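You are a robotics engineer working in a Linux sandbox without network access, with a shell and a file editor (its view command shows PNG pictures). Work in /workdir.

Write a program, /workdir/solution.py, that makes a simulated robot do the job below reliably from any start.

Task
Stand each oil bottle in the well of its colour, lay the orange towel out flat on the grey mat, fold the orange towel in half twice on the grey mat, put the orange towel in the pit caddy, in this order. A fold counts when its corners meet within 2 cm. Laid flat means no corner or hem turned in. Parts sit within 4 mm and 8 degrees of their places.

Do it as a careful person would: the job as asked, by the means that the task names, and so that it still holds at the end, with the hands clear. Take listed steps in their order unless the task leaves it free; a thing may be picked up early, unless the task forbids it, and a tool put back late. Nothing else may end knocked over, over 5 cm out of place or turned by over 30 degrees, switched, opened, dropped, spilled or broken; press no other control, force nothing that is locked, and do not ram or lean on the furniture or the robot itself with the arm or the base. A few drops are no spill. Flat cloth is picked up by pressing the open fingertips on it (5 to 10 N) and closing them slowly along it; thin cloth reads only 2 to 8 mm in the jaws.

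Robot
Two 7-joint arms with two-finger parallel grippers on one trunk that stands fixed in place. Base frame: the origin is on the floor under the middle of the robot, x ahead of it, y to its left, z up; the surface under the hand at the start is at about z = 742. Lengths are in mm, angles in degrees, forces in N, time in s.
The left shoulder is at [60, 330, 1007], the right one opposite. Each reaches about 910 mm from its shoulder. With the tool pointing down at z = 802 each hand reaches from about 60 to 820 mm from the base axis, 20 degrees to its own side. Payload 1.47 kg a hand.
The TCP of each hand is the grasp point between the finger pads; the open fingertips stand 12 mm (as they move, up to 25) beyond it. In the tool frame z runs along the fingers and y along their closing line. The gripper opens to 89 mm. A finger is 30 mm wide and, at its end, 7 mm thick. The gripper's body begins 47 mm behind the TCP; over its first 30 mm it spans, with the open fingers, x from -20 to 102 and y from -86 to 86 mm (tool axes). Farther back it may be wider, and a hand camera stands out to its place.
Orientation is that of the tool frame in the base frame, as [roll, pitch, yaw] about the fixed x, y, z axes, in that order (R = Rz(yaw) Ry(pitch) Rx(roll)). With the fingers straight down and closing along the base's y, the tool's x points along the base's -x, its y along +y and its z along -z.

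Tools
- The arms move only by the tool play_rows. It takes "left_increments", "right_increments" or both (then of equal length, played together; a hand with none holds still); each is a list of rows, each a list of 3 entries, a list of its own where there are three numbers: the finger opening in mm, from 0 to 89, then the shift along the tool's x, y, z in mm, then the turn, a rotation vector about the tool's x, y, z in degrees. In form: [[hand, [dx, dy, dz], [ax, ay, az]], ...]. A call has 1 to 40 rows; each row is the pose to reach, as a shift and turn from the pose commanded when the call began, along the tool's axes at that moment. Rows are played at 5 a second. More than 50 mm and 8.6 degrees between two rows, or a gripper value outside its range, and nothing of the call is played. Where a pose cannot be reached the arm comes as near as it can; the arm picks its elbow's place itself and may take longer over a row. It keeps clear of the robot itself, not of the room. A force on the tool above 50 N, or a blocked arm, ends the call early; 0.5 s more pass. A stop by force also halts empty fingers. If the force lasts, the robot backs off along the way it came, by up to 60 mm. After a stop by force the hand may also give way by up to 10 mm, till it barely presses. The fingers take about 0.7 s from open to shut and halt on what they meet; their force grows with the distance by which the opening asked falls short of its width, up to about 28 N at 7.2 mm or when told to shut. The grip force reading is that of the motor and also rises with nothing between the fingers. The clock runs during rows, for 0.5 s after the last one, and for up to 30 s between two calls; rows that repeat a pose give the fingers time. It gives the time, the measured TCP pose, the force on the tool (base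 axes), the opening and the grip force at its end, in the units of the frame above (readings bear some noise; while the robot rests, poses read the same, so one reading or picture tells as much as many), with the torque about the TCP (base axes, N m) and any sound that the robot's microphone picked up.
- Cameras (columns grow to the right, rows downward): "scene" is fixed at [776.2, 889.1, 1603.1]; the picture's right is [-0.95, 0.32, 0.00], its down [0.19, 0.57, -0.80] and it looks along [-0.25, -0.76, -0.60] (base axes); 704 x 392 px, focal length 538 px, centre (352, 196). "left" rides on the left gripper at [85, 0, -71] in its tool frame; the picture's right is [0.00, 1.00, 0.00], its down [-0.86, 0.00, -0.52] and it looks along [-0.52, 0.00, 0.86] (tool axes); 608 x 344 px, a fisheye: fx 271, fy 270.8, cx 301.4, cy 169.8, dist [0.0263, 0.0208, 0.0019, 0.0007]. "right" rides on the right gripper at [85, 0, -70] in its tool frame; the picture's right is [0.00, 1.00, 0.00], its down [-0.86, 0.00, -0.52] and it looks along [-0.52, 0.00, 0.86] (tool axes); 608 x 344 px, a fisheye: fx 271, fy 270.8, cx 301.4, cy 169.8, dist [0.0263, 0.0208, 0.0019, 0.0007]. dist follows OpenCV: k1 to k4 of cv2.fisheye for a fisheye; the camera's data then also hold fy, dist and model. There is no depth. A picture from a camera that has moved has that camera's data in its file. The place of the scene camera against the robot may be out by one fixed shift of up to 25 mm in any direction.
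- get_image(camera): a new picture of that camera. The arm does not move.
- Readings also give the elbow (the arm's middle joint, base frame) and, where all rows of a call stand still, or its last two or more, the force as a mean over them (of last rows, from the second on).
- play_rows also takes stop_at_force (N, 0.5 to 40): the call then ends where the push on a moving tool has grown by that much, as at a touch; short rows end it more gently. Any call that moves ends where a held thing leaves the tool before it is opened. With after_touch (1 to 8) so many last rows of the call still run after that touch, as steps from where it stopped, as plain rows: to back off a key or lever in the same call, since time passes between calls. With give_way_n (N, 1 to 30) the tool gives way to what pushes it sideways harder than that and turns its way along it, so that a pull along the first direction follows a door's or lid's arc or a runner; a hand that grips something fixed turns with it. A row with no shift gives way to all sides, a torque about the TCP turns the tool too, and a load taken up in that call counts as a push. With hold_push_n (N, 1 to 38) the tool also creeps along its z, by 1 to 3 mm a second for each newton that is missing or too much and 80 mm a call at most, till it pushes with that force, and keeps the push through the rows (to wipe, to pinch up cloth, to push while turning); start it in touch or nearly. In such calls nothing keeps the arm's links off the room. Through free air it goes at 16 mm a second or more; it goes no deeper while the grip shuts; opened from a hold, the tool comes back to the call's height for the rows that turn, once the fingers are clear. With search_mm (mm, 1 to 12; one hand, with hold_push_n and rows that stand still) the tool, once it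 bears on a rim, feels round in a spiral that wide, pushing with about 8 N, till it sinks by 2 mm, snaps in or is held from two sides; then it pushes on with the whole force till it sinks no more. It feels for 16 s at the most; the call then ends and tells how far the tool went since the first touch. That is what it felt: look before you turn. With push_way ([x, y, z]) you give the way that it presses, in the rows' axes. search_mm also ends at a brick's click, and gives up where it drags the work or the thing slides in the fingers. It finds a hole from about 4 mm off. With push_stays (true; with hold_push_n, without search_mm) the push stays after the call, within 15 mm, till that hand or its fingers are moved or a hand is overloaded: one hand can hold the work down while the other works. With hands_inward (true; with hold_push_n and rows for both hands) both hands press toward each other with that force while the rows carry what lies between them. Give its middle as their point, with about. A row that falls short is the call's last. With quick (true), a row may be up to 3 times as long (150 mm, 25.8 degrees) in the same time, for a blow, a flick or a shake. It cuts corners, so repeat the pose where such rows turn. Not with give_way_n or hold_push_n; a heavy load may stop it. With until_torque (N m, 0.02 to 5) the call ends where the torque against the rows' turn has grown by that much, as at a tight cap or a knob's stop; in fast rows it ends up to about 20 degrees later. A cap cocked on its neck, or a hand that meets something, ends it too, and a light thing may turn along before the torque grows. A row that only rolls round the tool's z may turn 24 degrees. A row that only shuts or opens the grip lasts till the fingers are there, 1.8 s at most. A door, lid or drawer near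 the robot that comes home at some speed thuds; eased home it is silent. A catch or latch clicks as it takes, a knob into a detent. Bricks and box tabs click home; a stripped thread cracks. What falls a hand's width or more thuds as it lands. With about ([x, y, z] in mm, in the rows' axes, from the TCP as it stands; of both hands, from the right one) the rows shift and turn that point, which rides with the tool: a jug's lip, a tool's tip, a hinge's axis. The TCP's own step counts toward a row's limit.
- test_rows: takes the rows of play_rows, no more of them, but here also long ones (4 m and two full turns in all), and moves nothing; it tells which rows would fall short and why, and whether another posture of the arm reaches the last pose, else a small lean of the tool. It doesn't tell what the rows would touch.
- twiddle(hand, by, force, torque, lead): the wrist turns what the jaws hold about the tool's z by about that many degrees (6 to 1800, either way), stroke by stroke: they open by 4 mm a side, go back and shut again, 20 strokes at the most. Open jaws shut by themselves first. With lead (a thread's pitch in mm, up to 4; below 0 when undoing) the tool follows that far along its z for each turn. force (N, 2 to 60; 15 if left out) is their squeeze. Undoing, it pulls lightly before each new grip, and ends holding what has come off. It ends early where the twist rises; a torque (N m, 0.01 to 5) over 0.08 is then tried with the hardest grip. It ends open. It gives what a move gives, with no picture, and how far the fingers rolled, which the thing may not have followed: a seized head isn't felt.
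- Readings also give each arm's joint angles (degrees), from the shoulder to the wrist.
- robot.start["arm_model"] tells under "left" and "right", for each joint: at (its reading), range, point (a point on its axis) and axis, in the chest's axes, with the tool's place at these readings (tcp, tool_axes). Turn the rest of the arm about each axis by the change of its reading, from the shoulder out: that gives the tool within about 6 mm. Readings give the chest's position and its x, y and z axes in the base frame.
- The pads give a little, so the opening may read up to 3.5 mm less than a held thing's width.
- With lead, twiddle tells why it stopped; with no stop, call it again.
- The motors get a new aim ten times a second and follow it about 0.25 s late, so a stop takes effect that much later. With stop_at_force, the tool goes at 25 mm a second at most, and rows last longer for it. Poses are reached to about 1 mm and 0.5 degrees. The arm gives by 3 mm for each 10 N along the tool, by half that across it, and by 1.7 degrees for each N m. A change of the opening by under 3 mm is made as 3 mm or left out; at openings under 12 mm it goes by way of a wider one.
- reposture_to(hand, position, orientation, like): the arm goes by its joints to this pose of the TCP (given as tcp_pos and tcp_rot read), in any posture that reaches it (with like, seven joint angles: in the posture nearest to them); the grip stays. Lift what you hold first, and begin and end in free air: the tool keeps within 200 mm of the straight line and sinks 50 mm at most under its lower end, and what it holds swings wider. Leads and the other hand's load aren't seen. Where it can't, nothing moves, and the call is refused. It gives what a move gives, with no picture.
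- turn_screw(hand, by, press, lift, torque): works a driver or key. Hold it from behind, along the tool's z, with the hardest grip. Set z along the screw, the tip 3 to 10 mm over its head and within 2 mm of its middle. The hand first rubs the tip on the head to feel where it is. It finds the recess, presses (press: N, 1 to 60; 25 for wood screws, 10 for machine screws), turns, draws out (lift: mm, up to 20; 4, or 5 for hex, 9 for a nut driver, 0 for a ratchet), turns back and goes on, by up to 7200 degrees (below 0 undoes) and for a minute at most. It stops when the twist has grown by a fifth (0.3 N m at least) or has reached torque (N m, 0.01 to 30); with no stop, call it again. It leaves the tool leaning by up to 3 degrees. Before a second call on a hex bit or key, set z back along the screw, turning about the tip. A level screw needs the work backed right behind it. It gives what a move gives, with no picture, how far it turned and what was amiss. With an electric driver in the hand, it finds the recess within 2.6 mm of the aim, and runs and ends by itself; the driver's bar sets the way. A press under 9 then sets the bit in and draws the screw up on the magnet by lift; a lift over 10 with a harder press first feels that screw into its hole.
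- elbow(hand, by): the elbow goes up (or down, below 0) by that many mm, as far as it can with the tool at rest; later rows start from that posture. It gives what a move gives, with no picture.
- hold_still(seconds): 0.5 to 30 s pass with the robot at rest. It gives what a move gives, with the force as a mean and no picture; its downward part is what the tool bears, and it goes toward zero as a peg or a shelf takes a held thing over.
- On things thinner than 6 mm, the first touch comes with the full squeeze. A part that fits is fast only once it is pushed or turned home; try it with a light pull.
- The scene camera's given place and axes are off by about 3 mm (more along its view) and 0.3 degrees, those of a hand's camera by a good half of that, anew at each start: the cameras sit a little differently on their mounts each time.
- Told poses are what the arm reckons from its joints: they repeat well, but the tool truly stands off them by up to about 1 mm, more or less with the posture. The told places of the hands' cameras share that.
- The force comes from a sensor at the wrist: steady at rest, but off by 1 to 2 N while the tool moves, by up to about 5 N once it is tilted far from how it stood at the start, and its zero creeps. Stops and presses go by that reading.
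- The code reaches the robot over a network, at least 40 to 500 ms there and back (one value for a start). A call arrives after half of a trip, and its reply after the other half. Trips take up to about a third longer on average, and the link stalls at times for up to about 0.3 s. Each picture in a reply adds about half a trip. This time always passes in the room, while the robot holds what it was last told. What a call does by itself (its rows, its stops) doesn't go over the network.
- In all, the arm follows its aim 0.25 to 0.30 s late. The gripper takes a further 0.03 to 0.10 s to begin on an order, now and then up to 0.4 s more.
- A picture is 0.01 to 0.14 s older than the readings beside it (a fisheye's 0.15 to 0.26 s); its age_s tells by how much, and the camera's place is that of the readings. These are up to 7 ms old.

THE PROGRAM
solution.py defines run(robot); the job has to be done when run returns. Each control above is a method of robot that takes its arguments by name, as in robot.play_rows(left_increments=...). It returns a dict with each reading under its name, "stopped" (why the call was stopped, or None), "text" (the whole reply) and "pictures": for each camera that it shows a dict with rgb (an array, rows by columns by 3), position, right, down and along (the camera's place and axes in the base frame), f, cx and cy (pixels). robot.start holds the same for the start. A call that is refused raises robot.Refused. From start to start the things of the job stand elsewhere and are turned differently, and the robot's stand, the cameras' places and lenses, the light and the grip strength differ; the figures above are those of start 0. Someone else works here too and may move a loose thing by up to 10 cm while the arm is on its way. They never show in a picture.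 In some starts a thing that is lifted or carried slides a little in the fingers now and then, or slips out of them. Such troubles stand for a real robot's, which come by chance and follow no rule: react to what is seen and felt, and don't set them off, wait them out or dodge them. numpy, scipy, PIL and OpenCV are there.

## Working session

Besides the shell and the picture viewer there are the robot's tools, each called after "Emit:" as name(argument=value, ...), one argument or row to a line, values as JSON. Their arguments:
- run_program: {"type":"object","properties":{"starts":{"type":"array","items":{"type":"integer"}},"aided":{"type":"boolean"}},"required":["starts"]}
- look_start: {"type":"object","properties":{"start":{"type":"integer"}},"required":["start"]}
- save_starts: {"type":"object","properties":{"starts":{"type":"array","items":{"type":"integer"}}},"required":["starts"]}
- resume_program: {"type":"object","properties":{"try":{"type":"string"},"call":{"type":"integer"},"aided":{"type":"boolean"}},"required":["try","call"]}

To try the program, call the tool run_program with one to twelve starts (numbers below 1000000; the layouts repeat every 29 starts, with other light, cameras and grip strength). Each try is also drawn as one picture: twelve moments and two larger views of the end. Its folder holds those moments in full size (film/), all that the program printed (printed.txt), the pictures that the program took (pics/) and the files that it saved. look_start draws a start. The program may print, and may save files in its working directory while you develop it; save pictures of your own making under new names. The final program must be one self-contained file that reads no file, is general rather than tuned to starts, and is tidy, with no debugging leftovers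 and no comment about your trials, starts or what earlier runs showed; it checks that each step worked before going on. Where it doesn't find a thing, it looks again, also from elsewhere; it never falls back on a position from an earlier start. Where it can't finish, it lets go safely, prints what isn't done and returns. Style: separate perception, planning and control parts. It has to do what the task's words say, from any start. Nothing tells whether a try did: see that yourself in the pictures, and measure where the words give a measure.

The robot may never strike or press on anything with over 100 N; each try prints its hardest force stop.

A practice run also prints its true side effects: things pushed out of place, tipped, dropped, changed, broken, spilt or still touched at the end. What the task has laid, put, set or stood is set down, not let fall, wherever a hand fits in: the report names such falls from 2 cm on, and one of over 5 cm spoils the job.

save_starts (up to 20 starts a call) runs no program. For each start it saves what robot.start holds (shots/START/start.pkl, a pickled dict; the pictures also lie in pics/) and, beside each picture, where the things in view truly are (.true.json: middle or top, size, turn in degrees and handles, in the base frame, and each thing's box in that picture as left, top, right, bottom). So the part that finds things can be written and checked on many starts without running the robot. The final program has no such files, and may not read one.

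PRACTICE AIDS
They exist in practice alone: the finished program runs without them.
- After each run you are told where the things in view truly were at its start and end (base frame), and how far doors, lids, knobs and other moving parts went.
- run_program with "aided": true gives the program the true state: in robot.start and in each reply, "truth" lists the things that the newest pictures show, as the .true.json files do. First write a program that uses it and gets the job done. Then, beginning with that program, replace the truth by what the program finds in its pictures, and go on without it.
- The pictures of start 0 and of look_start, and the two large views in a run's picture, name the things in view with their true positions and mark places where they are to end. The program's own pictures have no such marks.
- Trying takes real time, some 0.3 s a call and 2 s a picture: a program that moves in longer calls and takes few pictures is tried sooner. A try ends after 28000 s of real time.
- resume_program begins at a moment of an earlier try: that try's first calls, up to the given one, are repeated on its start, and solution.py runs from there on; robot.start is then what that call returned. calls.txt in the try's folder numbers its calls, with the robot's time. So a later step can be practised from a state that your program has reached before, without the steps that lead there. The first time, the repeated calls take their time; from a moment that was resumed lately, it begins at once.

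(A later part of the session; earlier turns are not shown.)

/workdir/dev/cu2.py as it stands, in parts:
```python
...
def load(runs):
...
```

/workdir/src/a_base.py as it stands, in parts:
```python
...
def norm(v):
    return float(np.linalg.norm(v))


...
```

```bash
cd /workdir && cat dev/an15.py; ls runs | tail -30; cat src/d_ctl.py
```

```text
import sys,glob,json,pickle,re; sys.path.insert(0,'/workdir/dev')
from show import *
D=[]
for run in sys.argv[1:]:
  for f in sorted(glob.glob(f'/workdir/runs/{run}*/rec.txt')):
    R=[json.loads(l) for l in open(f)]; log=open(f[:-7]+'log.txt').read()
    pic=lambda n:pickle.load(open(glob.glob(f[:-7]+f"v_{n:02d}_*")[0],'rb'))['pic']
    def after(n): i=log.index(f'pic {n} '); return log[i:log.index('pic ',i+5)].splitlines()
    def pos(l,h): m=re.search(h+r'\d+ \[([^\]]*)\] F\[([^\]]*)\] w([\d.]+)',l); return np.array(eval(m[1])),float(m[3])
    for i,r in enumerate(R):
        if r['kind']!='one' or R[i-1]['kind']!='flat': continue
        if r['P'].get('leans',[65,0])!=[65,0]: continue
        fl=R[i-1]; c0=np.array(fl['c'])[:,:2]; c1=np.array(r['c'])[:,:2]
        # A,D near ; B,C far
        o=unit(c0[1]+c0[2]-c0[0]-c0[3]); M=np.array([o,left_of(o)]).T
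        L=[l for l in after(fl['n']) if 'hold_push' in l]
        d=dict(start=f[-11:-8],n=r['n'],phi=r['P'].get('phi',-4.5))
        for h,mid in (('l',(c0[0]+c0[1])/2),('r',(c0[2]+c0[3])/2)):
            p,w=pos(L[-1],h); d[h+'x'],d[h+'y']=(p[:2]-mid)@M; d[h+'w']=w
        c=find_towel(pic(fl['n']),c0.mean(0)); q=c.corners(c.box(way(0.))); d['e0x'],d['e0y']=q.mean(0)-c0.mean(0); d['hd0']=heading(o)
        d['BAx'],d['BAy']=c1[1]-c1[0]; d['CDx'],d['CDy']=c1[2]-c1[3]
        cl=find_towel(pic(r['n']),c1.mean(0)-[90,0],TABLE+6); box=cl.box(way(0.)); q=cl.corners(box); d['q']=q; d['c1']=c1; d['h']=halving_gap(cl,way(0.)); d['fill']=cl.area/box.depth/box.width; d['bd']=box.depth
        d['e1y']=((q[3]+q[2])/2-(c1[1]+c1[3])/2)[1]; d['e1x']=((q[3]+q[2])/2-(c1[1]+c1[2])/2)[0]
        if i+1<len(R) and R[i+1]['kind']=='two':
            c2=np.array(R[i+1]['c'])[:,:2]; d['c2']=c2
            L=[l for l in after(r['n']) if 'hold_push' in l]; d['p2'],d['w2']=pos(L[-1],'r'); d['p20']=pos(L[0],'r')[0]
            cl=find_towel(pic(R[i+1]['n']),c2.mean(0),TABLE+12); d['S'],d['o2']=cl.stack(way(0.)); d['g']=packet_gap(cl,way(0.)); b=cl.box(way(0.)); d['b2']=(b.depth,b.width,cl.area/b.depth/b.width)
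        D.append(d)
pickle.dump(D,open('/tmp/an15.pkl','wb'))
for d in D: print(d['start'],d['n'],' '.join(f"{k}{d[k]:.1f}" for k in 'lx rx lw rw e0x e0y hd0 BAx CDx BAy e1x e1y'.split()),*(['w2',d['w2'],'D',d['c2'][3]-d['c2'][0]] if 'c2' in d else []))
082_start89932
083_start310007
084_start543800
085_start543800
086_start543800
087_start230414
087_start461150
087_start467853
087_start575951
087_start688240
087_start755787
087_start853159
087_start880499
087_start883704
087_start923985
087_start975839
087_start977820
088_start823078
089_start364900
089_start407097
089_start445912
089_start476152
089_start499312
089_start57441
089_start747442
089_start760842
089_start76573
089_start871333
089_start891185
089_start974817
# ======================================================================================
# Control
# ======================================================================================

class Arms:
    """Plays poses on the robot and keeps its latest readings."""

    def __init__(self, robot):
        self.robot = robot
        self.reading = robot.start
        self.mat = None
        self.grip = {hand: 0.0 if robot.start[hand + "_grasp_force"] > 10 else self.width(hand)
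                     for hand in HANDS}

    def turn(self, hand):
        return Rotation.from_euler("xyz", self.reading[hand + "_tcp_rot"], degrees=True)

    def pose(self, hand):
        return pose_from(self.reading[hand + "_tcp_pos"], self.turn(hand), self.grip[hand])

    def width(self, hand):
        return float(self.reading[hand + "_gripper_width"])

    def force(self, hand):
        return np.array(self.reading[hand + "_force"], float)

    def play(self, rows, **options):
        """One call: `rows` holds, for each row, the poses by hand. True if it ran to its end."""
        for hand in rows[0]:
            back, start = self.turn(hand).inv(), self.pose(hand).pos
            options[hand + "_increments"] = [
                [float(np.clip(row[hand].grip, 0.0, OPEN)),
                 back.apply(row[hand].pos - start).tolist(),
                 (back * rotation(row[hand])).as_rotvec(degrees=True).tolist()] for row in rows]
        self.reading = self.robot.play_rows(**options)
        self.grip.update({hand: pose.grip for hand, pose in rows[-1].items()})
        return not self.reading["stopped"]

    def elbow_room(self):
        """How far the right elbow is from the wall beside the mat."""
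        return self.mat.side(np.array(self.reading["right_elbow"][:2])) - WALL if self.mat else np.inf

    def rows_at_once(self, rows):
        """How many rows fit in one call. The right elbow moves no faster than its wrist, and is
        looked after before it can get to the wall."""
        if "right" not in rows[0]:
            return 40
        wrists = [wrist_of("right", pose)[0] for pose in [self.pose("right")] + [row["right"] for row in rows]]
        path = np.cumsum(np.linalg.norm(np.diff(wrists, axis=0), axis=1))
        return int(np.clip((path < self.elbow_room()).sum(), 1, 40))

    def move(self, goals, step=45.0, least=1, rest=0, **options):
        """Takes hands through poses, in step with each other. True if nothing stopped them.

        `goals` gives a pose or a list of poses by hand, `step` the longest row, `least` the
        fewest rows from one pose to the next, and `rest` the rows of standing still at the end.
        """
        goals = {hand: [goal] if isinstance(goal, Pose) else list(goal)
                 for hand, goal in goals.items()}
        legs = [{hand: poses[min(i, len(poses) - 1)] for hand, poses in goals.items()}
                for i in range(max(map(len, goals.values())))]
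        for _ in range(40):
            if "right" in goals and not options and self.elbow_room() < 80.0:
                self.reading = self.robot.elbow(hand="right", by=200.0)
            start, rows, leg_of_row = {hand: self.pose(hand) for hand in goals}, [], []
            for number, leg in enumerate(legs):
                count = max(least, *(rows_needed(h, start[h], leg[h], step) for h in leg))
                rows += [{h: blend(h, start[h], leg[h], k / count) for h in leg}
                         for k in range(1, count + 1)]
                leg_of_row += [number] * count
                start = leg
            count = self.rows_at_once(rows)
            if len(rows) <= count:
                return self.play((rows + rows[-1:] * rest)[:40], **options)
            if not self.play(rows[:count], **options):
                break
            legs = legs[leg_of_row[count]:]
        return False

    def travel(self, goals, rest=0):
        """Takes hands to poses through free air, each keeping out of the other's way."""
        legs = plan_travel({hand: self.pose(hand) for hand in HANDS}, goals)
        for leg in legs:
            self.move(leg, rest=rest if leg is legs[-1] else 0)
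        for hand, goal in goals.items():
            if goal.pos[2] > TABLE + 220.0:
                self.straighten(hand)

    def shift(self, hands, xy=(0.0, 0.0), z=0.0, **options):
        return self.move({hand: shifted(self.pose(hand), xy, z) for hand in hands}, **options)

    def set_grip(self, hands, grip, least=1, **options):
        return self.move({hand: self.pose(hand)._replace(grip=grip) for hand in hands},
                         least=least, **options)

    def wait(self, seconds):
        self.reading = self.robot.hold_still(seconds=seconds)

    def unwind(self, hand, pose):
        """Goes to a pose by the joints, ending with the elbow up and the wrist unwound."""
        side = -1.0 if hand == "left" else 1.0
        like = [side * bearing(hand, pose.pos), 10, 0, 100, 0, 80, -side * roll(hand, pose)]
        try:
            self.reading = self.robot.reposture_to(
                hand=hand, position=pose.pos.tolist(), like=like,
                orientation=rotation(pose).as_euler("xyz", degrees=True).tolist())
        except self.robot.Refused:
            self.move({hand: pose})

    def straighten(self, hand):
        """Unwinds an arm, in free air, whose elbow has wandered aside or whose joints have turned over."""
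        pose, joints = self.pose(hand), self.reading[hand + "_joint angles"]
        swung = joints[0] - (-1.0 if hand == "left" else 1.0) * heading(wrist_of(hand, pose)[0])
        if abs(wrap(swung)) > 10.0 or abs(joints[2]) > 20.0:
            self.unwind(hand, pose)

    def picture(self, hand):
        picture = dict(self.robot.get_image(camera=hand)["pictures"][hand])
        for key in ("position", "right", "down", "along"):
            picture[key] = np.array(picture[key], float)
        picture["rgb"] = np.ascontiguousarray(picture["rgb"], np.uint8)
        picture["covered"] = gripper_mask(picture, self.pose(hand)._replace(grip=self.width(hand)))
        return picture

    def look(self, hand, pose):
        """Goes to a pose, lets the picture catch up, and takes it."""
        self.travel({hand: pose}, rest=2)
        return self.picture(hand)
```

```bash
cd /workdir && ls -la /tmp/an15.pkl && cat > dev/an16.py <<'EOF'
import pickle,numpy as np
np.set_printoptions(precision=2,suppress=True,linewidth=200)
D=pickle.load(open('/tmp/an15.pkl','rb'))
print(len(D),sum('c2' in d for d in D))
for d in D:
    if 'c2' in d:
        c=d['c2'][:,:]; o=c-c[0]
        sp=max(np.linalg.norm(a-b) for a in c for b in c)
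        print(d['start'],d['n'],'e0 %5.1f %5.1f e1 %5.1f %5.1f'%(d['e0x'],d['e0y'],d['e1x'],d['e1y']),'BA %5.1f %5.1f CD %5.1f %5.1f'%(d['BAx'],d['BAy'],d['CDx'],d['CDy']),'| B',o[1].round(0),'C',o[2].round(0),'D',o[3].round(0),'sp %.0f g %.0f h %.0f'%(sp,d['g'],d['h']),'w2',d['w2'])
EOF
python dev/an16.py
```

```text
-rw-r--r-- 1 agent agent 50079 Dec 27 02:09 /tmp/an15.pkl
53 47
414 40 e0   1.9   4.2 e1   4.7   1.8 BA   2.0  16.0 CD   9.0  16.0 | B [ 1. 17.] C [ 2. 11.] D [-2.  6.] sp 17 g 11 h 17 w2 10.8
150 43 e0   3.6   1.6 e1   2.7   7.5 BA   5.0   8.0 CD  11.0  10.0 | B [5. 8.] C [ 5. 17.] D [-1.  7.] sp 18 g 23 h 12 w2 10.0
853 30 e0   5.5   3.2 e1   4.4   2.9 BA   7.0  12.0 CD   8.0  14.0 | B [ 7. 12.] C [7. 3.] D [-1. -4.] sp 18 g 10 h 13 w2 12.8
951 39 e0   3.3   3.5 e1   2.8   3.0 BA   4.0   7.0 CD   8.0   8.0 | B [4. 8.] C [11. 15.] D [3. 8.] sp 19 g 14 h 10 w2 11.2
240 28 e0   5.2  -0.2 e1   5.4   0.5 BA  19.0  10.0 CD  11.0  10.0 | B [19. 10.] C [19.  9.] D [15. -4.] sp 21 g 12 h 15 w2 8.5
787 35 e0   6.0  -6.2 e1   2.5  -0.1 BA   8.0  13.0 CD  12.0  15.0 | B [ 8. 13.] C [8. 4.] D [ 0. -3.] sp 18 g 9 h 13 w2 9.2
159 45 e0   0.3   2.0 e1   0.9   5.0 BA  -1.0   6.0 CD   8.0   8.0 | B [-1.  7.] C [ 0. 15.] D [-1.  4.] sp 15 g 16 h 15 w2 9.2
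499 48 e0   2.4  -0.5 e1   3.1   1.3 BA   6.0  13.0 CD  16.0  13.0 | B [ 7. 12.] C [7. 0.] D [-11. -13.] sp 31 g 16 h 18 w2 8.2
704 31 e0   2.1  -0.4 e1   0.7   1.1 BA   6.0  15.0 CD  15.0  15.0 | B [ 6. 15.] C [8. 8.] D [-2.  1.] sp 16 g 7 h 17 w2 8.3
985 42 e0   1.0   2.5 e1   2.3   3.5 BA  -2.0  12.0 CD  10.0  10.0 | B [-1. 12.] C [ 0. 19.] D [-3.  7.] sp 19 g 16 h 14 w2 10.9
839 48 e0   3.1  -0.2 e1   6.7   1.5 BA  13.0   5.0 CD  14.0   3.0 | B [14.  4.] C [ 9. 19.] D [-4.  2.] sp 21 g 15 h 13 w2 9.9
820 33 e0   2.2   7.0 e1   3.0   4.0 BA   8.0   9.0 CD  14.0   9.0 | B [8. 9.] C [ 9. 13.] D [0. 3.] sp 16 g 17 h 14 w2 9.2
900 31 e0   2.9   1.2 e1   5.2   1.0 BA  10.0  11.0 CD  14.0   8.0 | B [10. 12.] C [11. 12.] D [ 3. -4.] sp 18 g 17 h 14 w2 7.9
900 44 e0   3.1  -0.6 e1   7.2   2.0 BA   6.0   7.0 CD  16.0   7.0 | B [6. 8.] C [ 9. 22.] D [-3.  9.] sp 24 g 20 h 12 w2 7.9
900 53 e0   4.4   2.7 e1   7.2   1.2 BA   3.0   7.0 CD   6.0   8.0 | B [4. 9.] C [ 6. 25.] D [ 4. 17.] sp 26 g 18 h 13 w2 8.6
097 26 e0   3.9  -3.1 e1   5.6  -0.8 BA   6.0  11.0 CD  12.0  13.0 | B [ 6. 11.] C [8. 4.] D [ 0. -4.] sp 16 g 9 h 14 w2 9.2
097 46 e0   3.6  -2.3 e1   6.4  -1.9 BA  12.0  17.0 CD  20.0  12.0 | B [12. 17.] C [18.  8.] D [2. 2.] sp 21 g 13 h 11 w2 10.5
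097 57 e0   4.8  -3.0 e1   8.5   1.1 BA  -1.0   9.0 CD   6.0  13.0 | B [-1. 10.] C [-7. 12.] D [-9.  0.] sp 14 g 13 h 15 w2 13.2
912 28 e0   0.5   1.0 e1  -0.2   1.2 BA   4.0  12.0 CD  11.0  14.0 | B [ 4. 11.] C [10.  6.] D [ 0. -2.] sp 14 g 8 h 14 w2 8.7
152 26 e0  -1.1   0.5 e1   2.9  -0.0 BA  12.0   6.0 CD  23.0   4.0 | B [12.  6.] C [12. 13.] D [-8. -2.] sp 25 g 14 h 12 w2 12.8
152 46 e0  -0.4  -1.0 e1   2.7  -1.1 BA  14.0   6.0 CD  18.0   5.0 | B [15.  6.] C [15.  7.] D [  4. -12.] sp 22 g 13 h 12 w2 9.2
152 57 e0   0.5  -2.1 e1   2.1   1.6 BA   8.0   5.0 CD  12.0   9.0 | B [8. 6.] C [4. 8.] D [ 2. -7.] sp 15 g 14 h 11 w2 9.2
312 25 e0   2.6  -0.3 e1   2.8   2.4 BA   9.0   2.0 CD   6.0   7.0 | B [9. 3.] C [4. 8.] D [ 4. -5.] sp 13 g 12 h 9 w2 14.4
441 31 e0  -0.8   6.6 e1   0.4   6.4 BA   7.0  12.0 CD  10.0  15.0 | B [ 7. 13.] C [11. 19.] D [ 4. 12.] sp 22 g 13 h 13 w2 13.9
441 52 e0  -1.2   7.8 e1   0.5   4.9 BA   6.0  13.0 CD  10.0  13.0 | B [ 5. 13.] C [-36.   4.] D [-32. -79.] sp 99 g 23 h 12 w2 8.4
441 62 e0   1.9   7.8 e1   6.2   7.1 BA  -9.0   9.0 CD   2.0  14.0 | B [-5.  9.] C [-4. 19.] D [-2. 15.] sp 19 g 12 h 18 w2 12.5
441 74 e0  -1.0   4.1 e1   1.5   5.9 BA   8.0  10.0 CD  19.0  10.0 | B [ 8. 10.] C [11. 16.] D [-4.  1.] sp 21 g 17 h 12 w2 8.4
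441 129 e0  -1.1   8.8 e1   2.4   6.1 BA   5.0  10.0 CD  12.0  11.0 | B [ 4. 10.] C [-1. 18.] D [0. 2.] sp 18 g 15 h 12 w2 8.9
441 140 e0   0.2   5.6 e1   2.2   7.6 BA   3.0   8.0 CD  14.0   9.0 | B [3. 7.] C [ 4. 22.] D [-7.  5.] sp 22 g 19 h 13 w2 7.9
441 155 e0  -1.5   6.6 e1   2.7   6.0 BA  -3.0  10.0 CD   8.0   9.0 | B [-3. 10.] C [-2. 21.] D [-5.  9.] sp 21 g 17 h 16 w2 9.6
441 167 e0  -0.7   5.8 e1   2.2   5.6 BA  11.0   6.0 CD  11.0   6.0 | B [11.  5.] C [ 9. 21.] D [ 9. -1.] sp 23 g 20 h 13 w2 8.4
441 179 e0   0.5   8.0 e1   1.6   6.5 BA   7.0  10.0 CD  11.0   9.0 | B [ 7. 11.] C [ 9. 12.] D [1. 2.] sp 15 g 15 h 11 w2 8.4
442 28 e0  -4.3   2.9 e1   1.6   0.7 BA  11.0   9.0 CD   8.0   9.0 | B [10.  9.] C [15.  2.] D [10. -7.] sp 16 g 17 h 11 w2 12.8
842 32 e0   2.6   1.3 e1   2.4   2.2 BA   5.0  12.0 CD  17.0  13.0 | B [ 6. 12.] C [ 8. 14.] D [-4. -2.] sp 20 g 13 h 13 w2 10.1
842 57 e0   0.2   5.0 e1   2.4   2.9 BA  12.0   9.0 CD  20.0   5.0 | B [12.  8.] C [10. 12.] D [-4.  1.] sp 18 g 16 h 11 w2 8.8
842 68 e0   1.5   3.7 e1   2.7   3.1 BA   8.0  10.0 CD  12.0   9.0 | B [8. 9.] C [ 8. 10.] D [3. 2.] sp 13 g 13 h 15 w2 12.0
842 80 e0   1.5  -0.0 e1   1.6   3.8 BA   4.0   9.0 CD  11.0   9.0 | B [ 4. 10.] C [ 3. 23.] D [-4.  8.] sp 23 g 17 h 11 w2 8.8
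842 91 e0   2.2   4.1 e1   1.8   5.1 BA   4.0   5.0 CD  12.0   7.0 | B [4. 6.] C [8. 6.] D [ 2. -7.] sp 14 g 12 h 13 w2 10.7
573 38 e0  -2.3   2.5 e1  -0.2   1.9 BA  10.0  10.0 CD   9.0  10.0 | B [10. 10.] C [12. 12.] D [3. 3.] sp 17 g 14 h 11 w2 8.0
333 50 e0   4.6   2.9 e1   2.9   0.9 BA   5.0  12.0 CD  13.0  14.0 | B [ 5. 13.] C [ 4. 12.] D [-9.  8.] sp 15 g 15 h 16 w2 8.8
333 65 e0   4.2   2.3 e1   7.0   2.9 BA   5.0   6.0 CD   2.0   8.0 | B [8. 8.] C [10. 13.] D [10.  1.] sp 16 g 19 h 12 w2 10.9
333 75 e0   2.2   0.8 e1   3.5   1.6 BA   5.0  14.0 CD  17.0  12.0 | B [ 5. 14.] C [ 6. 12.] D [-10.  11.] sp 16 g 11 h 14 w2 8.8
333 89 e0   2.8   4.3 e1   4.4   2.6 BA   7.0  12.0 CD  14.0  13.0 | B [ 7. 11.] C [ 9. 13.] D [0. 6.] sp 16 g 13 h 14 w2 12.8
185 31 e0   2.3   0.6 e1   2.8   0.3 BA  11.0   7.0 CD  17.0   5.0 | B [12.  6.] C [13. 15.] D [ 1. -1.] sp 20 g 16 h 11 w2 8.0
185 53 e0   3.7  -1.4 e1   3.1   1.3 BA  12.0   3.0 CD  14.0   3.0 | B [12.  4.] C [ 9. 14.] D [ 0. -3.] sp 19 g 13 h 6 w2 8.8
185 65 e0   1.7   0.3 e1   1.5   0.9 BA   6.0   9.0 CD  12.0   7.0 | B [ 6. 10.] C [ 6. 12.] D [-1.  1.] sp 13 g 12 h 10 w2 12.4
817 30 e0   1.6   6.2 e1   4.2   3.5 BA   7.0  14.0 CD   9.0  15.0 | B [ 7. 14.] C [ 6. 14.] D [5. 4.] sp 16 g 15 h 14 w2 9.6
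```

```bash
cd /workdir && cat src/c_plan.py; sed -n 1,75p src/b_see.py
```

```text
# ======================================================================================
# Planning
# ======================================================================================

def bearing(hand, xy):
    """Heading from a hand's shoulder to a place."""
    return heading(np.asarray(xy)[:2] - SHOULDER[hand][:2])


def roll(hand, pose):
    """About the angle of the wrist's last joint; 0 with the camera away from the shoulder."""
    return wrap(pose.yaw - bearing(hand, pose.pos))


def wrist_of(hand, pose):
    """The way from the shoulder to the wrist, and the tool's z."""
    axis = rotation(pose).apply([0.0, 0.0, 1.0])
    return pose.pos - WRIST_TO_TCP * axis - SHOULDER[hand], axis


def stretch(hand, pose):
    """How far the arm has to reach for a pose."""
    wrist, axis = wrist_of(hand, pose)
    return float(np.hypot(wrist @ axis, norm(np.cross(wrist, axis)) - WRIST_OFFSET))


def strain(hand, pose):
    """By how much the wrist is too far from the shoulder or too near to it."""
    return max(stretch(hand, pose) - EASY_STRETCH, ELBOW_ROOM - norm(wrist_of(hand, pose)[0][:2]), 0.0)


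def easiest(hand, poses):
    """The first of some poses that doesn't strain the arm, or else the one that does so least."""
    strained = []
    for pose in poses:
        if not strain(hand, pose):
            return pose
        strained.append(pose)
    return min(strained, key=lambda pose: strain(hand, pose))


def within_reach(hand, pose):
    """Brings the fingertips to a pose's place, swung out or in just as far as the arm needs."""
    outward = way(bearing(hand, pose.pos))
    return easiest(hand, (by_fingertip(pose._replace(lean=pose.lean + extra * outward))
                          for extra in sorted(range(-36, 61, 3), key=abs)))


def drawn_in(hand, pose, limit=FULL_STRETCH):
    """The pose, moved toward the shoulder just as far as the arm needs."""
    inward = -way(bearing(hand, pose.pos))
    while stretch(hand, pose) > limit:
        pose = shifted(pose, 3.0 * inward)
    return pose


def view_pose(hand, xy, height, yaw=None):
    """Puts the hand's camera over a place on the table, or as nearly over it as it gets."""
    outward = bearing(hand, xy)
    yaw = outward if yaw is None else yaw

    def tilted(extra):
        pose = pose_at(xy, TABLE, yaw, OPEN, CLEAR_VIEW * way(yaw) + extra * way(outward))
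        ray = rotation(pose).apply([*way(CLEAR_VIEW) @ [[0.0, 0.0, 1.0], [-1.0, 0.0, 0.0]]])
        return pose._replace(pos=pose.pos + ray * height / ray[2] - rotation(pose).apply(CAMERA_IN_TOOL))

    return drawn_in(hand, easiest(hand, map(tilted, sorted(range(-20, 50, 2), key=abs))), EASY_STRETCH)


def rest_pose(hand):
    return pose_at((520.0, 400.0) if hand == "left" else (400.0, -450.0), 1080.0, 0.0, OPEN)


def blend(hand, a, b, share):
    """The pose part of the way from a to b; the wrist never rolls through its far side."""
    turn = roll(hand, b) - roll(hand, a) + wrap(bearing(hand, b.pos) - bearing(hand, a.pos))
    return Pose(a.pos + (b.pos - a.pos) * share, a.yaw + turn * share,
                a.lean + (b.lean - a.lean) * share, a.grip + (b.grip - a.grip) * share)


def rows_needed(hand, a, b, step):
    turn = blend(hand, a, b, 1.0).yaw - a.yaw
    slant = np.radians(max(norm(a.lean), norm(b.lean)))
    angle = np.hypot(turn, norm(b.lean - a.lean)) * (1 + 0.35 * slant)
    return int(np.ceil(max(norm(b.pos - a.pos) / step, angle / 7.8, 1.0)))


# ------------------------------------------------------------------------------ bottles

Grip = namedtuple("Grip", "depth height width opening release turns pitches")
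Grip.__doc__ = """Where a bottle is held: how far beyond the TCP and how high over its foot; its width there;
the openings for taking and leaving it; and the yaws against the row and the pitches that fit at a well."""
BY_BODY = Grip(0.0, 66.0, 26.0, 46.0, 42.0, (0.0, 180.0), range(0, 21, 5))
BY_CAP = Grip(17.0, 80.0, 18.0, 38.0, 26.0, (90.0, -90.0), range(15, 41, 5))
OVER_BOTTLES = BOTTLE_HEIGHT + 8.0      # lift that takes a held bottle over the others


class BottleGrasp(namedtuple("BottleGrasp", "grip pitch pick_yaw place_yaw")):
    def pose(self, xy, yaw, lift, opening):
        """The pose of the left hand round an upright bottle that is `lift` above the caddy's floor."""
        z = FLOOR + self.grip.height + lift + (0.1 * self.pitch if self.grip is BY_BODY else 0.0)
        pose = pose_at(xy, z, yaw, opening, self.pitch * way(yaw))
        return pose._replace(pos=pose.pos - rotation(pose).apply([0.0, 0.0, self.grip.depth]))


def finger_room(xy, yaw, opening, others):
    """The clearance between open fingers round a bottle and other upright bottles."""
    offsets = np.abs((np.reshape(others, (-1, 2)) - xy) @ np.transpose([way(yaw), left_of(way(yaw))]))
    beyond = (offsets - [15.0, opening / 2 + 12.0]).clip(0)
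    return np.linalg.norm(beyond, axis=1).min(initial=99.0) - BOTTLE_RADIUS


def plan_bottle(caddy, bottle, colour, others):
    """The most upright way to carry a bottle to its well.

    Fingers round its body have to close across the row, to pass the bottles beside it. Where the
    arm doesn't reach the row in that way, they hold the cap and close along the row.
    """
    well, options = caddy.well(colour), []
    for grip in (BY_BODY, BY_CAP):
        for pitch, turn, skew, aside in product(grip.pitches, grip.turns, (0, -10, 10), (0, -30, 30, -60, 60, 90)):
            yaw = heading(caddy.row) + turn + skew
            grasp = BottleGrasp(grip, pitch, (bearing("left", bottle) if pitch else yaw) + aside, yaw)
            poses = grasp.pose(bottle, grasp.pick_yaw, OVER_BOTTLES, 0.0), grasp.pose(well, yaw, OVER_BOTTLES, 0.0)
            need, wrist = max(stretch("left", pose) for pose in poses), max(abs(roll("left", pose)) for pose in poses)
            cost = (pitch + 0.7 * abs(skew) + 0.05 * (wrist + abs(aside)) + 0.5 * max(wrist - 110.0, 0.0)
                    + 0.2 * max(need - EASY_STRETCH, 0.0) + 5.0 * max(need - FULL_STRETCH, 0.0) + 15.0 * (grip is BY_CAP)
                    + 4.0 * max(3.0 - finger_room(bottle, grasp.pick_yaw, grip.opening, others), 0.0))
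            options.append((cost, grasp))
    return min(options, key=lambda entry: entry[0])[1]
# ======================================================================================
# Perception
# ======================================================================================

def gripper_mask(picture, tool):
    """Pixels that the hand's own fingers and body may cover."""
    half = tool.grip / 2
    reach = TIP - 13.0 * (tool.grip / OPEN) ** 3
    boxes = [((-22, 24), (-70, 70), (-75, -50))]
    for side in (-1, 1):
        boxes.append(((-17, 17), (side * (half - 3), side * (half + 12)), (-25, reach + 3)))
        boxes.append(((-17, 19), (side * (half - 3), side * (half + 24)), (-50, reach - 32)))
    mask = np.zeros(picture["rgb"].shape[:2], np.uint8)
    for xs, ys, zs in boxes:
        points = [(x, y, z) for x in xs for y in np.linspace(*ys, 5) for z in zs]
        pixels = project(picture, tool.pos + rotation(tool).apply(points))
        cv2.fillConvexPoly(mask, cv2.convexHull(np.int32(np.clip(pixels, -2000, 2000))), 1)
    return mask


def sample(picture, points):
    """Colours (0 to 1) at a grid of points, and where the camera really sees them."""
    pixels = project(picture, points).astype(np.float32)
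    columns, rows = pixels[..., 0], pixels[..., 1]
    rgb = cv2.remap(picture["rgb"], columns, rows, cv2.INTER_LINEAR).astype(np.float32) / 255
    seen = cv2.remap(1 - picture["covered"], columns, rows, cv2.INTER_NEAREST) > 0
    seen &= np.hypot(columns - picture["cx"], rows - picture["cy"]) < 1.13 * picture["f"]
    return rgb, seen


class Plan:
    """A picture laid out on a level plane; rows run along x and columns along y."""

    def __init__(self, picture, middle, half, z, step):
        self.step, self.z = step, z
        half = np.broadcast_to(half, 2)
        self.origin = np.asarray(middle, float)[:2] - half
        x, y = np.meshgrid(*[o + np.arange(0, 2 * h + step / 2, step)
                             for o, h in zip(self.origin, half)], indexing="ij")
        self.xy = np.dstack([x, y])
        self.rgb, self.seen = sample(picture, np.dstack([x, y, np.full_like(x, z)]))
        self.hue, self.saturation, self.value = cv2.split(cv2.cvtColor(self.rgb, cv2.COLOR_RGB2HSV))

    def place(self, row, column):
        return self.origin + self.step * np.array([row, column], float)

    def at(self, layer, xy):
        """Values of a layer at places; 0 off the plan."""
        index = (np.asarray(xy, float).reshape(1, -1, 2) - self.origin) / self.step
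        index = index.astype(np.float32)
        values = cv2.remap(np.float32(layer), index[..., 1], index[..., 0], cv2.INTER_LINEAR)
        return values.reshape(np.shape(xy)[:-1])

    def disc(self, radius):
        size = 2 * int(round(radius / self.step)) + 1
        return cv2.getStructuringElement(cv2.MORPH_ELLIPSE, (size, size))

    def coloured(self, colour):
        least = 0.55 if colour == "yellow" else 0.38
        width = 11.0 if colour in ("red", "yellow") else 28.0
        return ((np.abs(wrap(self.hue - HUES[colour])) < width) & (self.saturation > least)
                & (self.value > 0.06) & self.seen)


def circle(radius, count=24):
    return radius * np.array([way(a) for a in np.arange(count) * 360.0 / count])


# -------------------------------------------------------------------- bottles and caddy

Ring = namedtuple("Ring", "xy colour")


def band_kernel(step, inner, outer, facing=0.0, span=180.0):
    """Averages over a ring, or over its arc within `span` of a heading."""
```

```bash
cd /workdir && cat src/e_bottles.py; cat dev/hook.py dev/z_rec.py; for d in runs/089*; do echo $d; grep -h "REDO\|GAP\|TRUE\|true" $d/printed.txt | tr '\n' ';' | cut -c1-900; echo; done
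```

```text
# ======================================================================================
# The job
# ======================================================================================

class GiveUp(Exception):
    """A step can't be finished."""


class Bottles:
    """Finds the caddy and stands the bottles in its wells, with the left hand."""

    SWEEP = ((600.0, 120.0), (740.0, 60.0), (580.0, -80.0), (660.0, 290.0), (450.0, 120.0))

    def __init__(self, arms):
        self.arms = arms
        self.caddy = None
        self.standing = {}

    def read(self, picture, middle, held=None):
        """Updates the caddy and the bottles from a picture; also returns the rings in it."""
        rings = find_rings(picture, middle, 320.0)
        standing = find_standing(picture, middle, 320.0)
        standing.pop(held, None)
        if self.caddy:
            caddy = refit_caddy(self.caddy, rings, standing)
        else:
            row = find_row(rings)
            caddy = row and read_caddy(picture, row)
        if caddy:
            self.caddy, self.standing = caddy, standing
        return bool(caddy), rings

    def survey(self, held=None, turn=0.0):
        """Looks for the caddy where it was, then all over the table, and then at it closely."""
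        def view(xy, height, turn=0.0):
            pose = view_pose("left", xy, height, bearing("left", xy) + turn)
            pose = pose._replace(grip=self.arms.grip["left"] if held else OPEN)
            return self.read(self.arms.look("left", pose), xy, held)

        def closely(turn):
            return view(self.caddy.tray - 70.0 * self.caddy.inward, 300.0, turn)[0]

        if self.caddy and (closely(turn) or closely(turn + 50.0)):
            return
        for xy in self.SWEEP:
            found, rings = view(xy, 430.0)
            named = [ring.xy for ring in rings if ring.colour]
            for aside in (0.0, 50.0, -50.0):
                if not found and len(named) >= 2:
                    found = view(np.median(named, axis=0), 300.0, aside)[0]
            if found and (closely(turn) or closely(turn + 50.0)):
                return
        raise GiveUp("the caddy was not found")

    def left_to_do(self):
        return [colour for colour in self.caddy.order if colour not in self.standing
                or norm(self.standing[colour] - self.caddy.well(colour)) > 6.0]

    def holds(self, grasp):
        return abs(self.arms.width("left") - grasp.grip.width + 0.5) < 5.0

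    def lift(self, grasp):
        """How high the foot of a bottle is that the hand holds as planned."""
        return self.arms.pose("left").pos[2] - grasp.pose((0.0, 0.0), 0.0, 0.0, 0.0).pos[2]

    def pick(self, grasp, colour):
        """Takes an upright bottle; returns where its foot is in the tool's frame, or None."""
        arms, xy = self.arms, self.standing[colour]

        def over(lift, opening=grasp.grip.opening):
            return grasp.pose(xy, grasp.pick_yaw, lift, opening)

        picture = arms.look("left", drawn_in("left", over(OVER_BOTTLES)))
        seen = find_standing(picture, xy, 60.0).get(colour)
        if seen is None or norm(seen - xy) > 15.0:
            return None
        xy = self.standing[colour] = seen
        arms.move({"left": over(48.0)}, step=25.0)
        if arms.move({"left": over(0.0)}, step=5.0, stop_at_force=5.0):
            arms.set_grip(["left"], 0.0, least=3)
            held = arms.pose("left").pos + arms.turn("left").apply([0.0, 0.0, grasp.grip.depth])
            foot = arms.turn("left").inv().apply([*held[:2], FLOOR] - arms.pose("left").pos)
            if self.holds(grasp) and arms.move({"left": over(OVER_BOTTLES, 0.0)}, step=25.0):
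                return foot
        self.let_go(grasp)
        return None

    def let_go(self, grasp):
        self.arms.set_grip(["left"], grasp.grip.release, least=2)
        self.arms.shift(["left"], z=max(OVER_BOTTLES - self.lift(grasp), 0.0), step=25.0)

    def find_well(self, grasp, colour):
        """Carries a bottle to where it doesn't hide its well; returns the well's exact place."""
        for _ in range(2):
            well = self.caddy.well(colour)
            pose = grasp.pose(well - grasp.pitch * way(grasp.place_yaw), grasp.place_yaw, OVER_BOTTLES, 0.0)
            picture = self.arms.look("left", drawn_in("left", pose))
            if not self.holds(grasp):
                return None
            for ring in find_rings(picture, well, 60.0):
                if ring.colour in (colour, None) and norm(ring.xy - well) < 10.0:
                    return ring.xy
            self.survey(held=colour)
        return self.caddy.well(colour)

    def line_up(self, grasp, colour, foot, well, offset):
        """Moves the held bottle, just over its well, to a small offset from the well's middle."""
        arms = self.arms
        for _ in range(2):
            place = arms.pose("left").pos + arms.turn("left").apply(foot)
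            miss = miss_of_foot(arms.picture("left"), place, well, colour) if self.holds(grasp) else None
            if miss is None:
                return False
            if norm(miss + offset) > 0.5:
                arms.shift(["left"], miss + offset, rest=2)
            if norm(miss + offset) < 2.0:
                break
        return True

    def seat(self, grasp, colour, foot, well):
        """Lines the held bottle up with its well and lowers it in. True once it stands in it."""
        arms, axes = self.arms, np.array([way(grasp.place_yaw), way(grasp.place_yaw + 90.0)])
        seated = grasp.pose(well, grasp.place_yaw, 0.0, 0.0)
        arms.move({"left": [drawn_in("left", shifted(seated, z=OVER_BOTTLES)),
                            shifted(seated, z=RIM - FLOOR + 22.0)]}, step=25.0)
        if not arms.move({"left": shifted(seated, z=RIM - FLOOR + 3.0)}, step=5.0, rest=2, stop_at_force=3.0):
            arms.shift(["left"], z=4.0, rest=2)
        for offset in ((0, 0), (0, 0), (-1, 0), (1, 0), (0, 1), (0, -1), (-2, 0), (2, 0)):
            if not self.line_up(grasp, colour, foot, well, 1.1 * (offset @ axes)):
                return False
            above = self.lift(grasp)
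            if arms.shift(["left"], z=-12.0, step=1.5, stop_at_force=3.0):
                arms.shift(["left"], z=-4.0 - self.lift(grasp), step=4.0, stop_at_force=5.0)
            dbg('SEAT', colour, offset, round(self.lift(grasp), 1))
            if self.lift(grasp) < 12.0:
                return True
            arms.shift(["left"], z=above - self.lift(grasp), rest=2)
        return False

    def put_back(self, grasp, xy):
        arms = self.arms
        arms.shift(["left"], z=max(OVER_BOTTLES - self.lift(grasp), 0.0))
        arms.move({"left": [grasp.pose(xy, grasp.pick_yaw, lift, 0.0) for lift in (OVER_BOTTLES, 30.0)]}, step=25.0)
        arms.move({"left": grasp.pose(xy, grasp.pick_yaw, -5.0, 0.0)}, step=4.0, stop_at_force=4.0)

    def plan(self, colour):
        others = [xy for name, xy in self.standing.items() if name != colour]
        return plan_bottle(self.caddy, self.standing[colour], colour, others)

    def stand(self, colour):
        """Takes one bottle to its well, or else puts it back. True if it went in."""
        grasp = self.plan(colour)
        dbg(colour, grasp)
        foot = self.pick(grasp, colour)
        if foot is None:
            dbg('NOPICK')
            return False
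        home = np.array([self.caddy.row, self.caddy.inward]) @ (self.standing[colour] - self.caddy.middle)
        well = self.find_well(grasp, colour)
        done = well is not None and self.seat(grasp, colour, foot, well)
        if done:
            self.standing[colour] = well
        elif self.holds(grasp):
            dbg('PUTBACK')
            self.put_back(grasp, self.caddy.middle + home @ [self.caddy.row, self.caddy.inward])
        self.let_go(grasp)
        return done

    def stand_all(self):
        """Fills the wells in the order that leaves the camera a clear view of each."""
        for turn in (0.0, 0.0, 40.0, -40.0) * 3:
            self.survey(turn=turn)
            if not self.left_to_do():
                return
            colours = [colour for colour in self.left_to_do() if colour in self.standing]
            dbg('survey', self.caddy, self.standing, self.left_to_do())
            if colours and way(self.plan(colours[0]).place_yaw) @ self.caddy.row < 0.0:
                colours.reverse()
            for colour in colours:
                if colour not in self.standing or not self.stand(colour):
                    break
        raise GiveUp("not every bottle could be stood in its well")




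# ---- development hook (not part of the final program)
import pickle as _pk
class DBG: n=0; truth={}; log=open('log.txt','w')
def dbg(*a): print(*a,file=DBG.log,flush=True)
def true(name,top=False): return DBG.truth.get((name,top))
def r1(v): return np.round(np.asarray(v,float),1).tolist()
class _Robot:
    def __init__(s,r):
        s._r=r; s.start=r.start; s.Refused=r.Refused
        DBG.truth.update({(t['name'],'top' in t):t for t in r.start.get('truth') or []})
    def get_image(s,**k):
        x=s._r.get_image(**k); s.t=x.get('truth') or []
        DBG.truth.update({(t['name'],'top' in t):t for t in s.t}); return x
    def __getattr__(s,n):
        f=getattr(s._r,n)
        def g(**k):
            x=f(**k); hs=[h for h in HANDS if h+'_increments' in k or k.get('hand')==h]
            o={a:b for a,b in k.items() if 'increments' not in a and a not in('position','orientation','like','hand')}
            dbg(f"   . {x['time']} {n[:4]}",*[f"{h[0]}{len(k.get(h+'_increments',[]))} {r1(x[h+'_tcp_pos'])} F{x[h+'_force']} w{x[h+'_gripper_width']}/{x[h+'_grasp_force']} q{np.round(x[h+'_joint angles']).astype(int).tolist()} e{np.int32(x[h+'_elbow']).tolist()}" for h in hs],o or '',(x['stopped'] or '').replace('the commanded pose','')[:150],('|'+x['text'][-400:] if 'search_mm' in k else ''),*[l for l in x['text'].splitlines() if 'sound' in l or 'thud' in l or 'short' in l])
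            return x
        return g
_pic=Arms.picture
def _picture(self,hand):
    p=_pic(self,hand); DBG.n+=1
    _pk.dump({'pic':p,'truth':self.robot.t,'tool':tuple(self.pose(hand)),'hand':hand,'width':self.width(hand)},open(f'v_{DBG.n:02d}_{hand}.pkl','wb'))
    t=[t for t in self.robot.t if t['name']=='orange towel']
    dbg(f'pic {DBG.n} {hand}',*([np.int32(t[0]['own_corners']).tolist(),t[0]['lies_open']] if t else []))
    return p
Arms.picture=_picture
_play=Arms.play
def _p(self,rows,**o):
    ok=_play(self,rows,**o)
    for h,q in rows[-1].items():
        e=self.pose(h).pos-q.pos; a=np.degrees((self.turn(h).inv()*rotation(q)).magnitude())
        if ok and not o and (norm(e)>8 or a>3): dbg('   !! off',h,r1(e),round(a,1),'stretch',round(stretch(h,q)),'roll',round(roll(h,q)))
    return ok
Arms.play=_p
_run=run
def run(robot): _run(_Robot(robot))

import json
REC=open('rec.txt','w')
def cs(): return np.array(true('orange towel')['own_corners'],float)
def rec(kind,**k):
    if not true('orange towel'): return
    print(json.dumps(dict(kind=kind,n=DBG.n,**{a:(np.round(b,1).tolist() if isinstance(b,(np.ndarray,float,np.floating)) else b) for a,b in k.items()},P={})),file=REC,flush=True)
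def order():
    c=cs(); o=sorted(range(4),key=lambda i:c[i,0]); a,d=sorted(o[:2],key=lambda i:-c[i,1]); b,cc=sorted(o[2:],key=lambda i:-c[i,1]); return [a,b,cc,d]
def worst(): return max(norm((a-b)[:2]) for a,b in combinations(cs(),2))
_fa,_ck,_cp,_th,_dr=Towel.fold_across,Towel.check,Towel.check_packet,Towel.thickness,Towel.draw
def fa(T):
    T.stage='one'
    if true('orange towel'): T.ids=order(); rec('flat',ids=T.ids,c=cs()[T.ids],pics=0,t=T.arms.reading['time'])
    print(f"\n[{T.arms.reading['time']:.0f}]",end=' ')
    _fa(T)
def cp(T,out):
    T.stage='two' if out is T.mat.out else 'stow'; T.out=out; print(T.stage,end=' '); _cp(T,out)
def ck(T,gap):
    w=''
    if true('orange towel'):
        c=cs()[T.ids]; rec(T.stage,ids=T.ids,c=c,gap=float(gap),**(dict(inw=np.array(heading(T.out)),out=np.array(heading(T.out))) if T.stage=='stow' else {}))
        w='/%.0f'%(max(norm((c[0]-c[1])[:2]),norm((c[2]-c[3])[:2])) if T.stage=='one' else worst())
    print(f'{gap:.1f}{w}',end=' '); T.stage='close'; _ck(T,gap)
def th(T,*a):
    h=_th(T,*a); print(f'h{h:.1f}',end=' '); return h
Towel.fold_across,Towel.check,Towel.check_packet,Towel.thickness=fa,ck,cp,th
runs/089_start364900

runs/089_start407097

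runs/089_start445912

runs/089_start476152

runs/089_start499312

runs/089_start57441

runs/089_start747442

runs/089_start760842

runs/089_start76573

runs/089_start871333

runs/089_start891185

runs/089_start974817
```

```bash
cd /workdir && for d in runs/089*; do echo $d; cat $d/printed.txt | grep -v '^$' | cut -c1-160; done; ls runs/089_start57441 | head -20
```

```text
runs/089_start364900
[406] 14.0/16 two 17.2/18 18.9/18 
[915] 12.3/17 two 19.6/24 
[1310] 12.5/10 two 17.5/26 3.5/26 h14.4 h13.9 stow 16.2/25 1.8/25 
runs/089_start407097
[291] 14.5/18 two 10.1/16 14.5/16 h13.9 h13.2 stow 17.2/27 27.9/27 
[778] 37.0/36 
[988] 11.9/23 two 12.8/21 19.5/21 
[1411] 13.8/14 two 12.9/14 17.1/14 h12.8 h12.4 stow 17.0/11 16.2/11 
runs/089_start445912
[366] 13.6/18 two 8.3/14 14.1/14 h13.6 h13.0 stow 17.9/15 16.9/15 
runs/089_start476152
[284] 11.8/23 two 13.9/25 25.3/25 
[789] 22.7/21 
[999] 12.7/19 two 11.7/22 20.9/22 
[1420] 11.8/15 two 15.1/15 15.1/15 h13.0 h12.9 stow 14.4/14 16.4/14 
runs/089_start499312
[333] 8.5/9 two 12.1/13 13.5/13 h12.6 h12.8 stow 14.2/13 16.8/13 
runs/089_start57441
[387] 13.0/18 two 13.0/22 11.0/22 h14.0 h13.1 stow 22.4/21 
[1386] 12.8/16 two 23.0/99 
[1802] 17.8/14 two 11.9/19 6.6/19 h14.1 h13.4 stow 25.8/31 
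[2219] 12.3/21 two 15.2/21 22.4/21 
[2662] 18.3/22 
[3581] 19.2/22 
[4347] 12.0/16 two 14.4/18 16.9/18 h14.2 h14.5 stow 19.4/19 
[4738] 13.6/17 two 18.9/22 25.8/22 
[5338] 14.3/12 two 17.2/21 11.9/21 h14.6 h13.9 stow 23.5/15 
[5728] 12.6/13 two 19.7/23 22.9/23 
[6239] 12.1/14 two 18.6/15 13.9/15 h15.0 h14.8 stow 19.9/19 17.1/19 
runs/089_start747442
[409] 12.3/14 two 17.3/16 15.3/16 h13.3 h12.9 stow 17.9/20 16.8/20 
runs/089_start760842
[454] 13.6/21 two 13.2/20 22.3/20 
[1642] 10.4/21 two 16.9/18 19.1/18 
[2062] 15.0/15 two 13.6/13 9.8/13 h14.2 h13.3 stow 19.1/15 
[2505] 11.4/14 two 17.0/23 16.2/23 h13.1 h13.3 stow 19.7/25 
[2920] 10.9/14 two 12.0/14 12.3/14 h13.9 h13.5 stow 15.2/18 15.9/18 
runs/089_start76573
[331] 18.0/21 
[596] 12.8/14 two 13.9/17 12.3/17 h13.8 h13.2 stow 10.0/11 13.9/11 
runs/089_start871333
[1053] 19.4/24 
[1418] 15.7/19 two 15.4/15 18.5/15 
[1964] 13.4/8 two 18.9/16 
[2362] 14.7/21 two 11.5/16 15.7/16 h12.1 h11.9 stow 19.8/18 
[2851] 14.2/19 two 13.9/16 9.6/16 h12.4 h12.4 stow 17.3/14 9.1/14 
runs/089_start891185
[336] 11.5/18 two 15.3/20 18.6/20 
[1290] 8.0/14 two 12.2/19 23.2/19 
[1734] 11.1/14 two 15.7/13 10.1/13 h13.4 h13.8 stow 16.9/16 13.8/16 
runs/089_start974817
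[316] 13.8/17 two 15.4/16 11.6/16 h13.9 h13.6 stow 17.6/17 13.2/17 
calls.txt
film
film.png
log.txt
pics
printed.txt
rec.txt
solution.py
v_01_left.pkl
v_02_left.pkl
v_03_left.pkl
v_04_left.pkl
v_05_left.pkl
v_06_left.pkl
v_07_left.pkl
v_08_left.pkl
v_09_left.pkl
v_100_right.pkl
v_101_right.pkl
v_102_right.pkl
```

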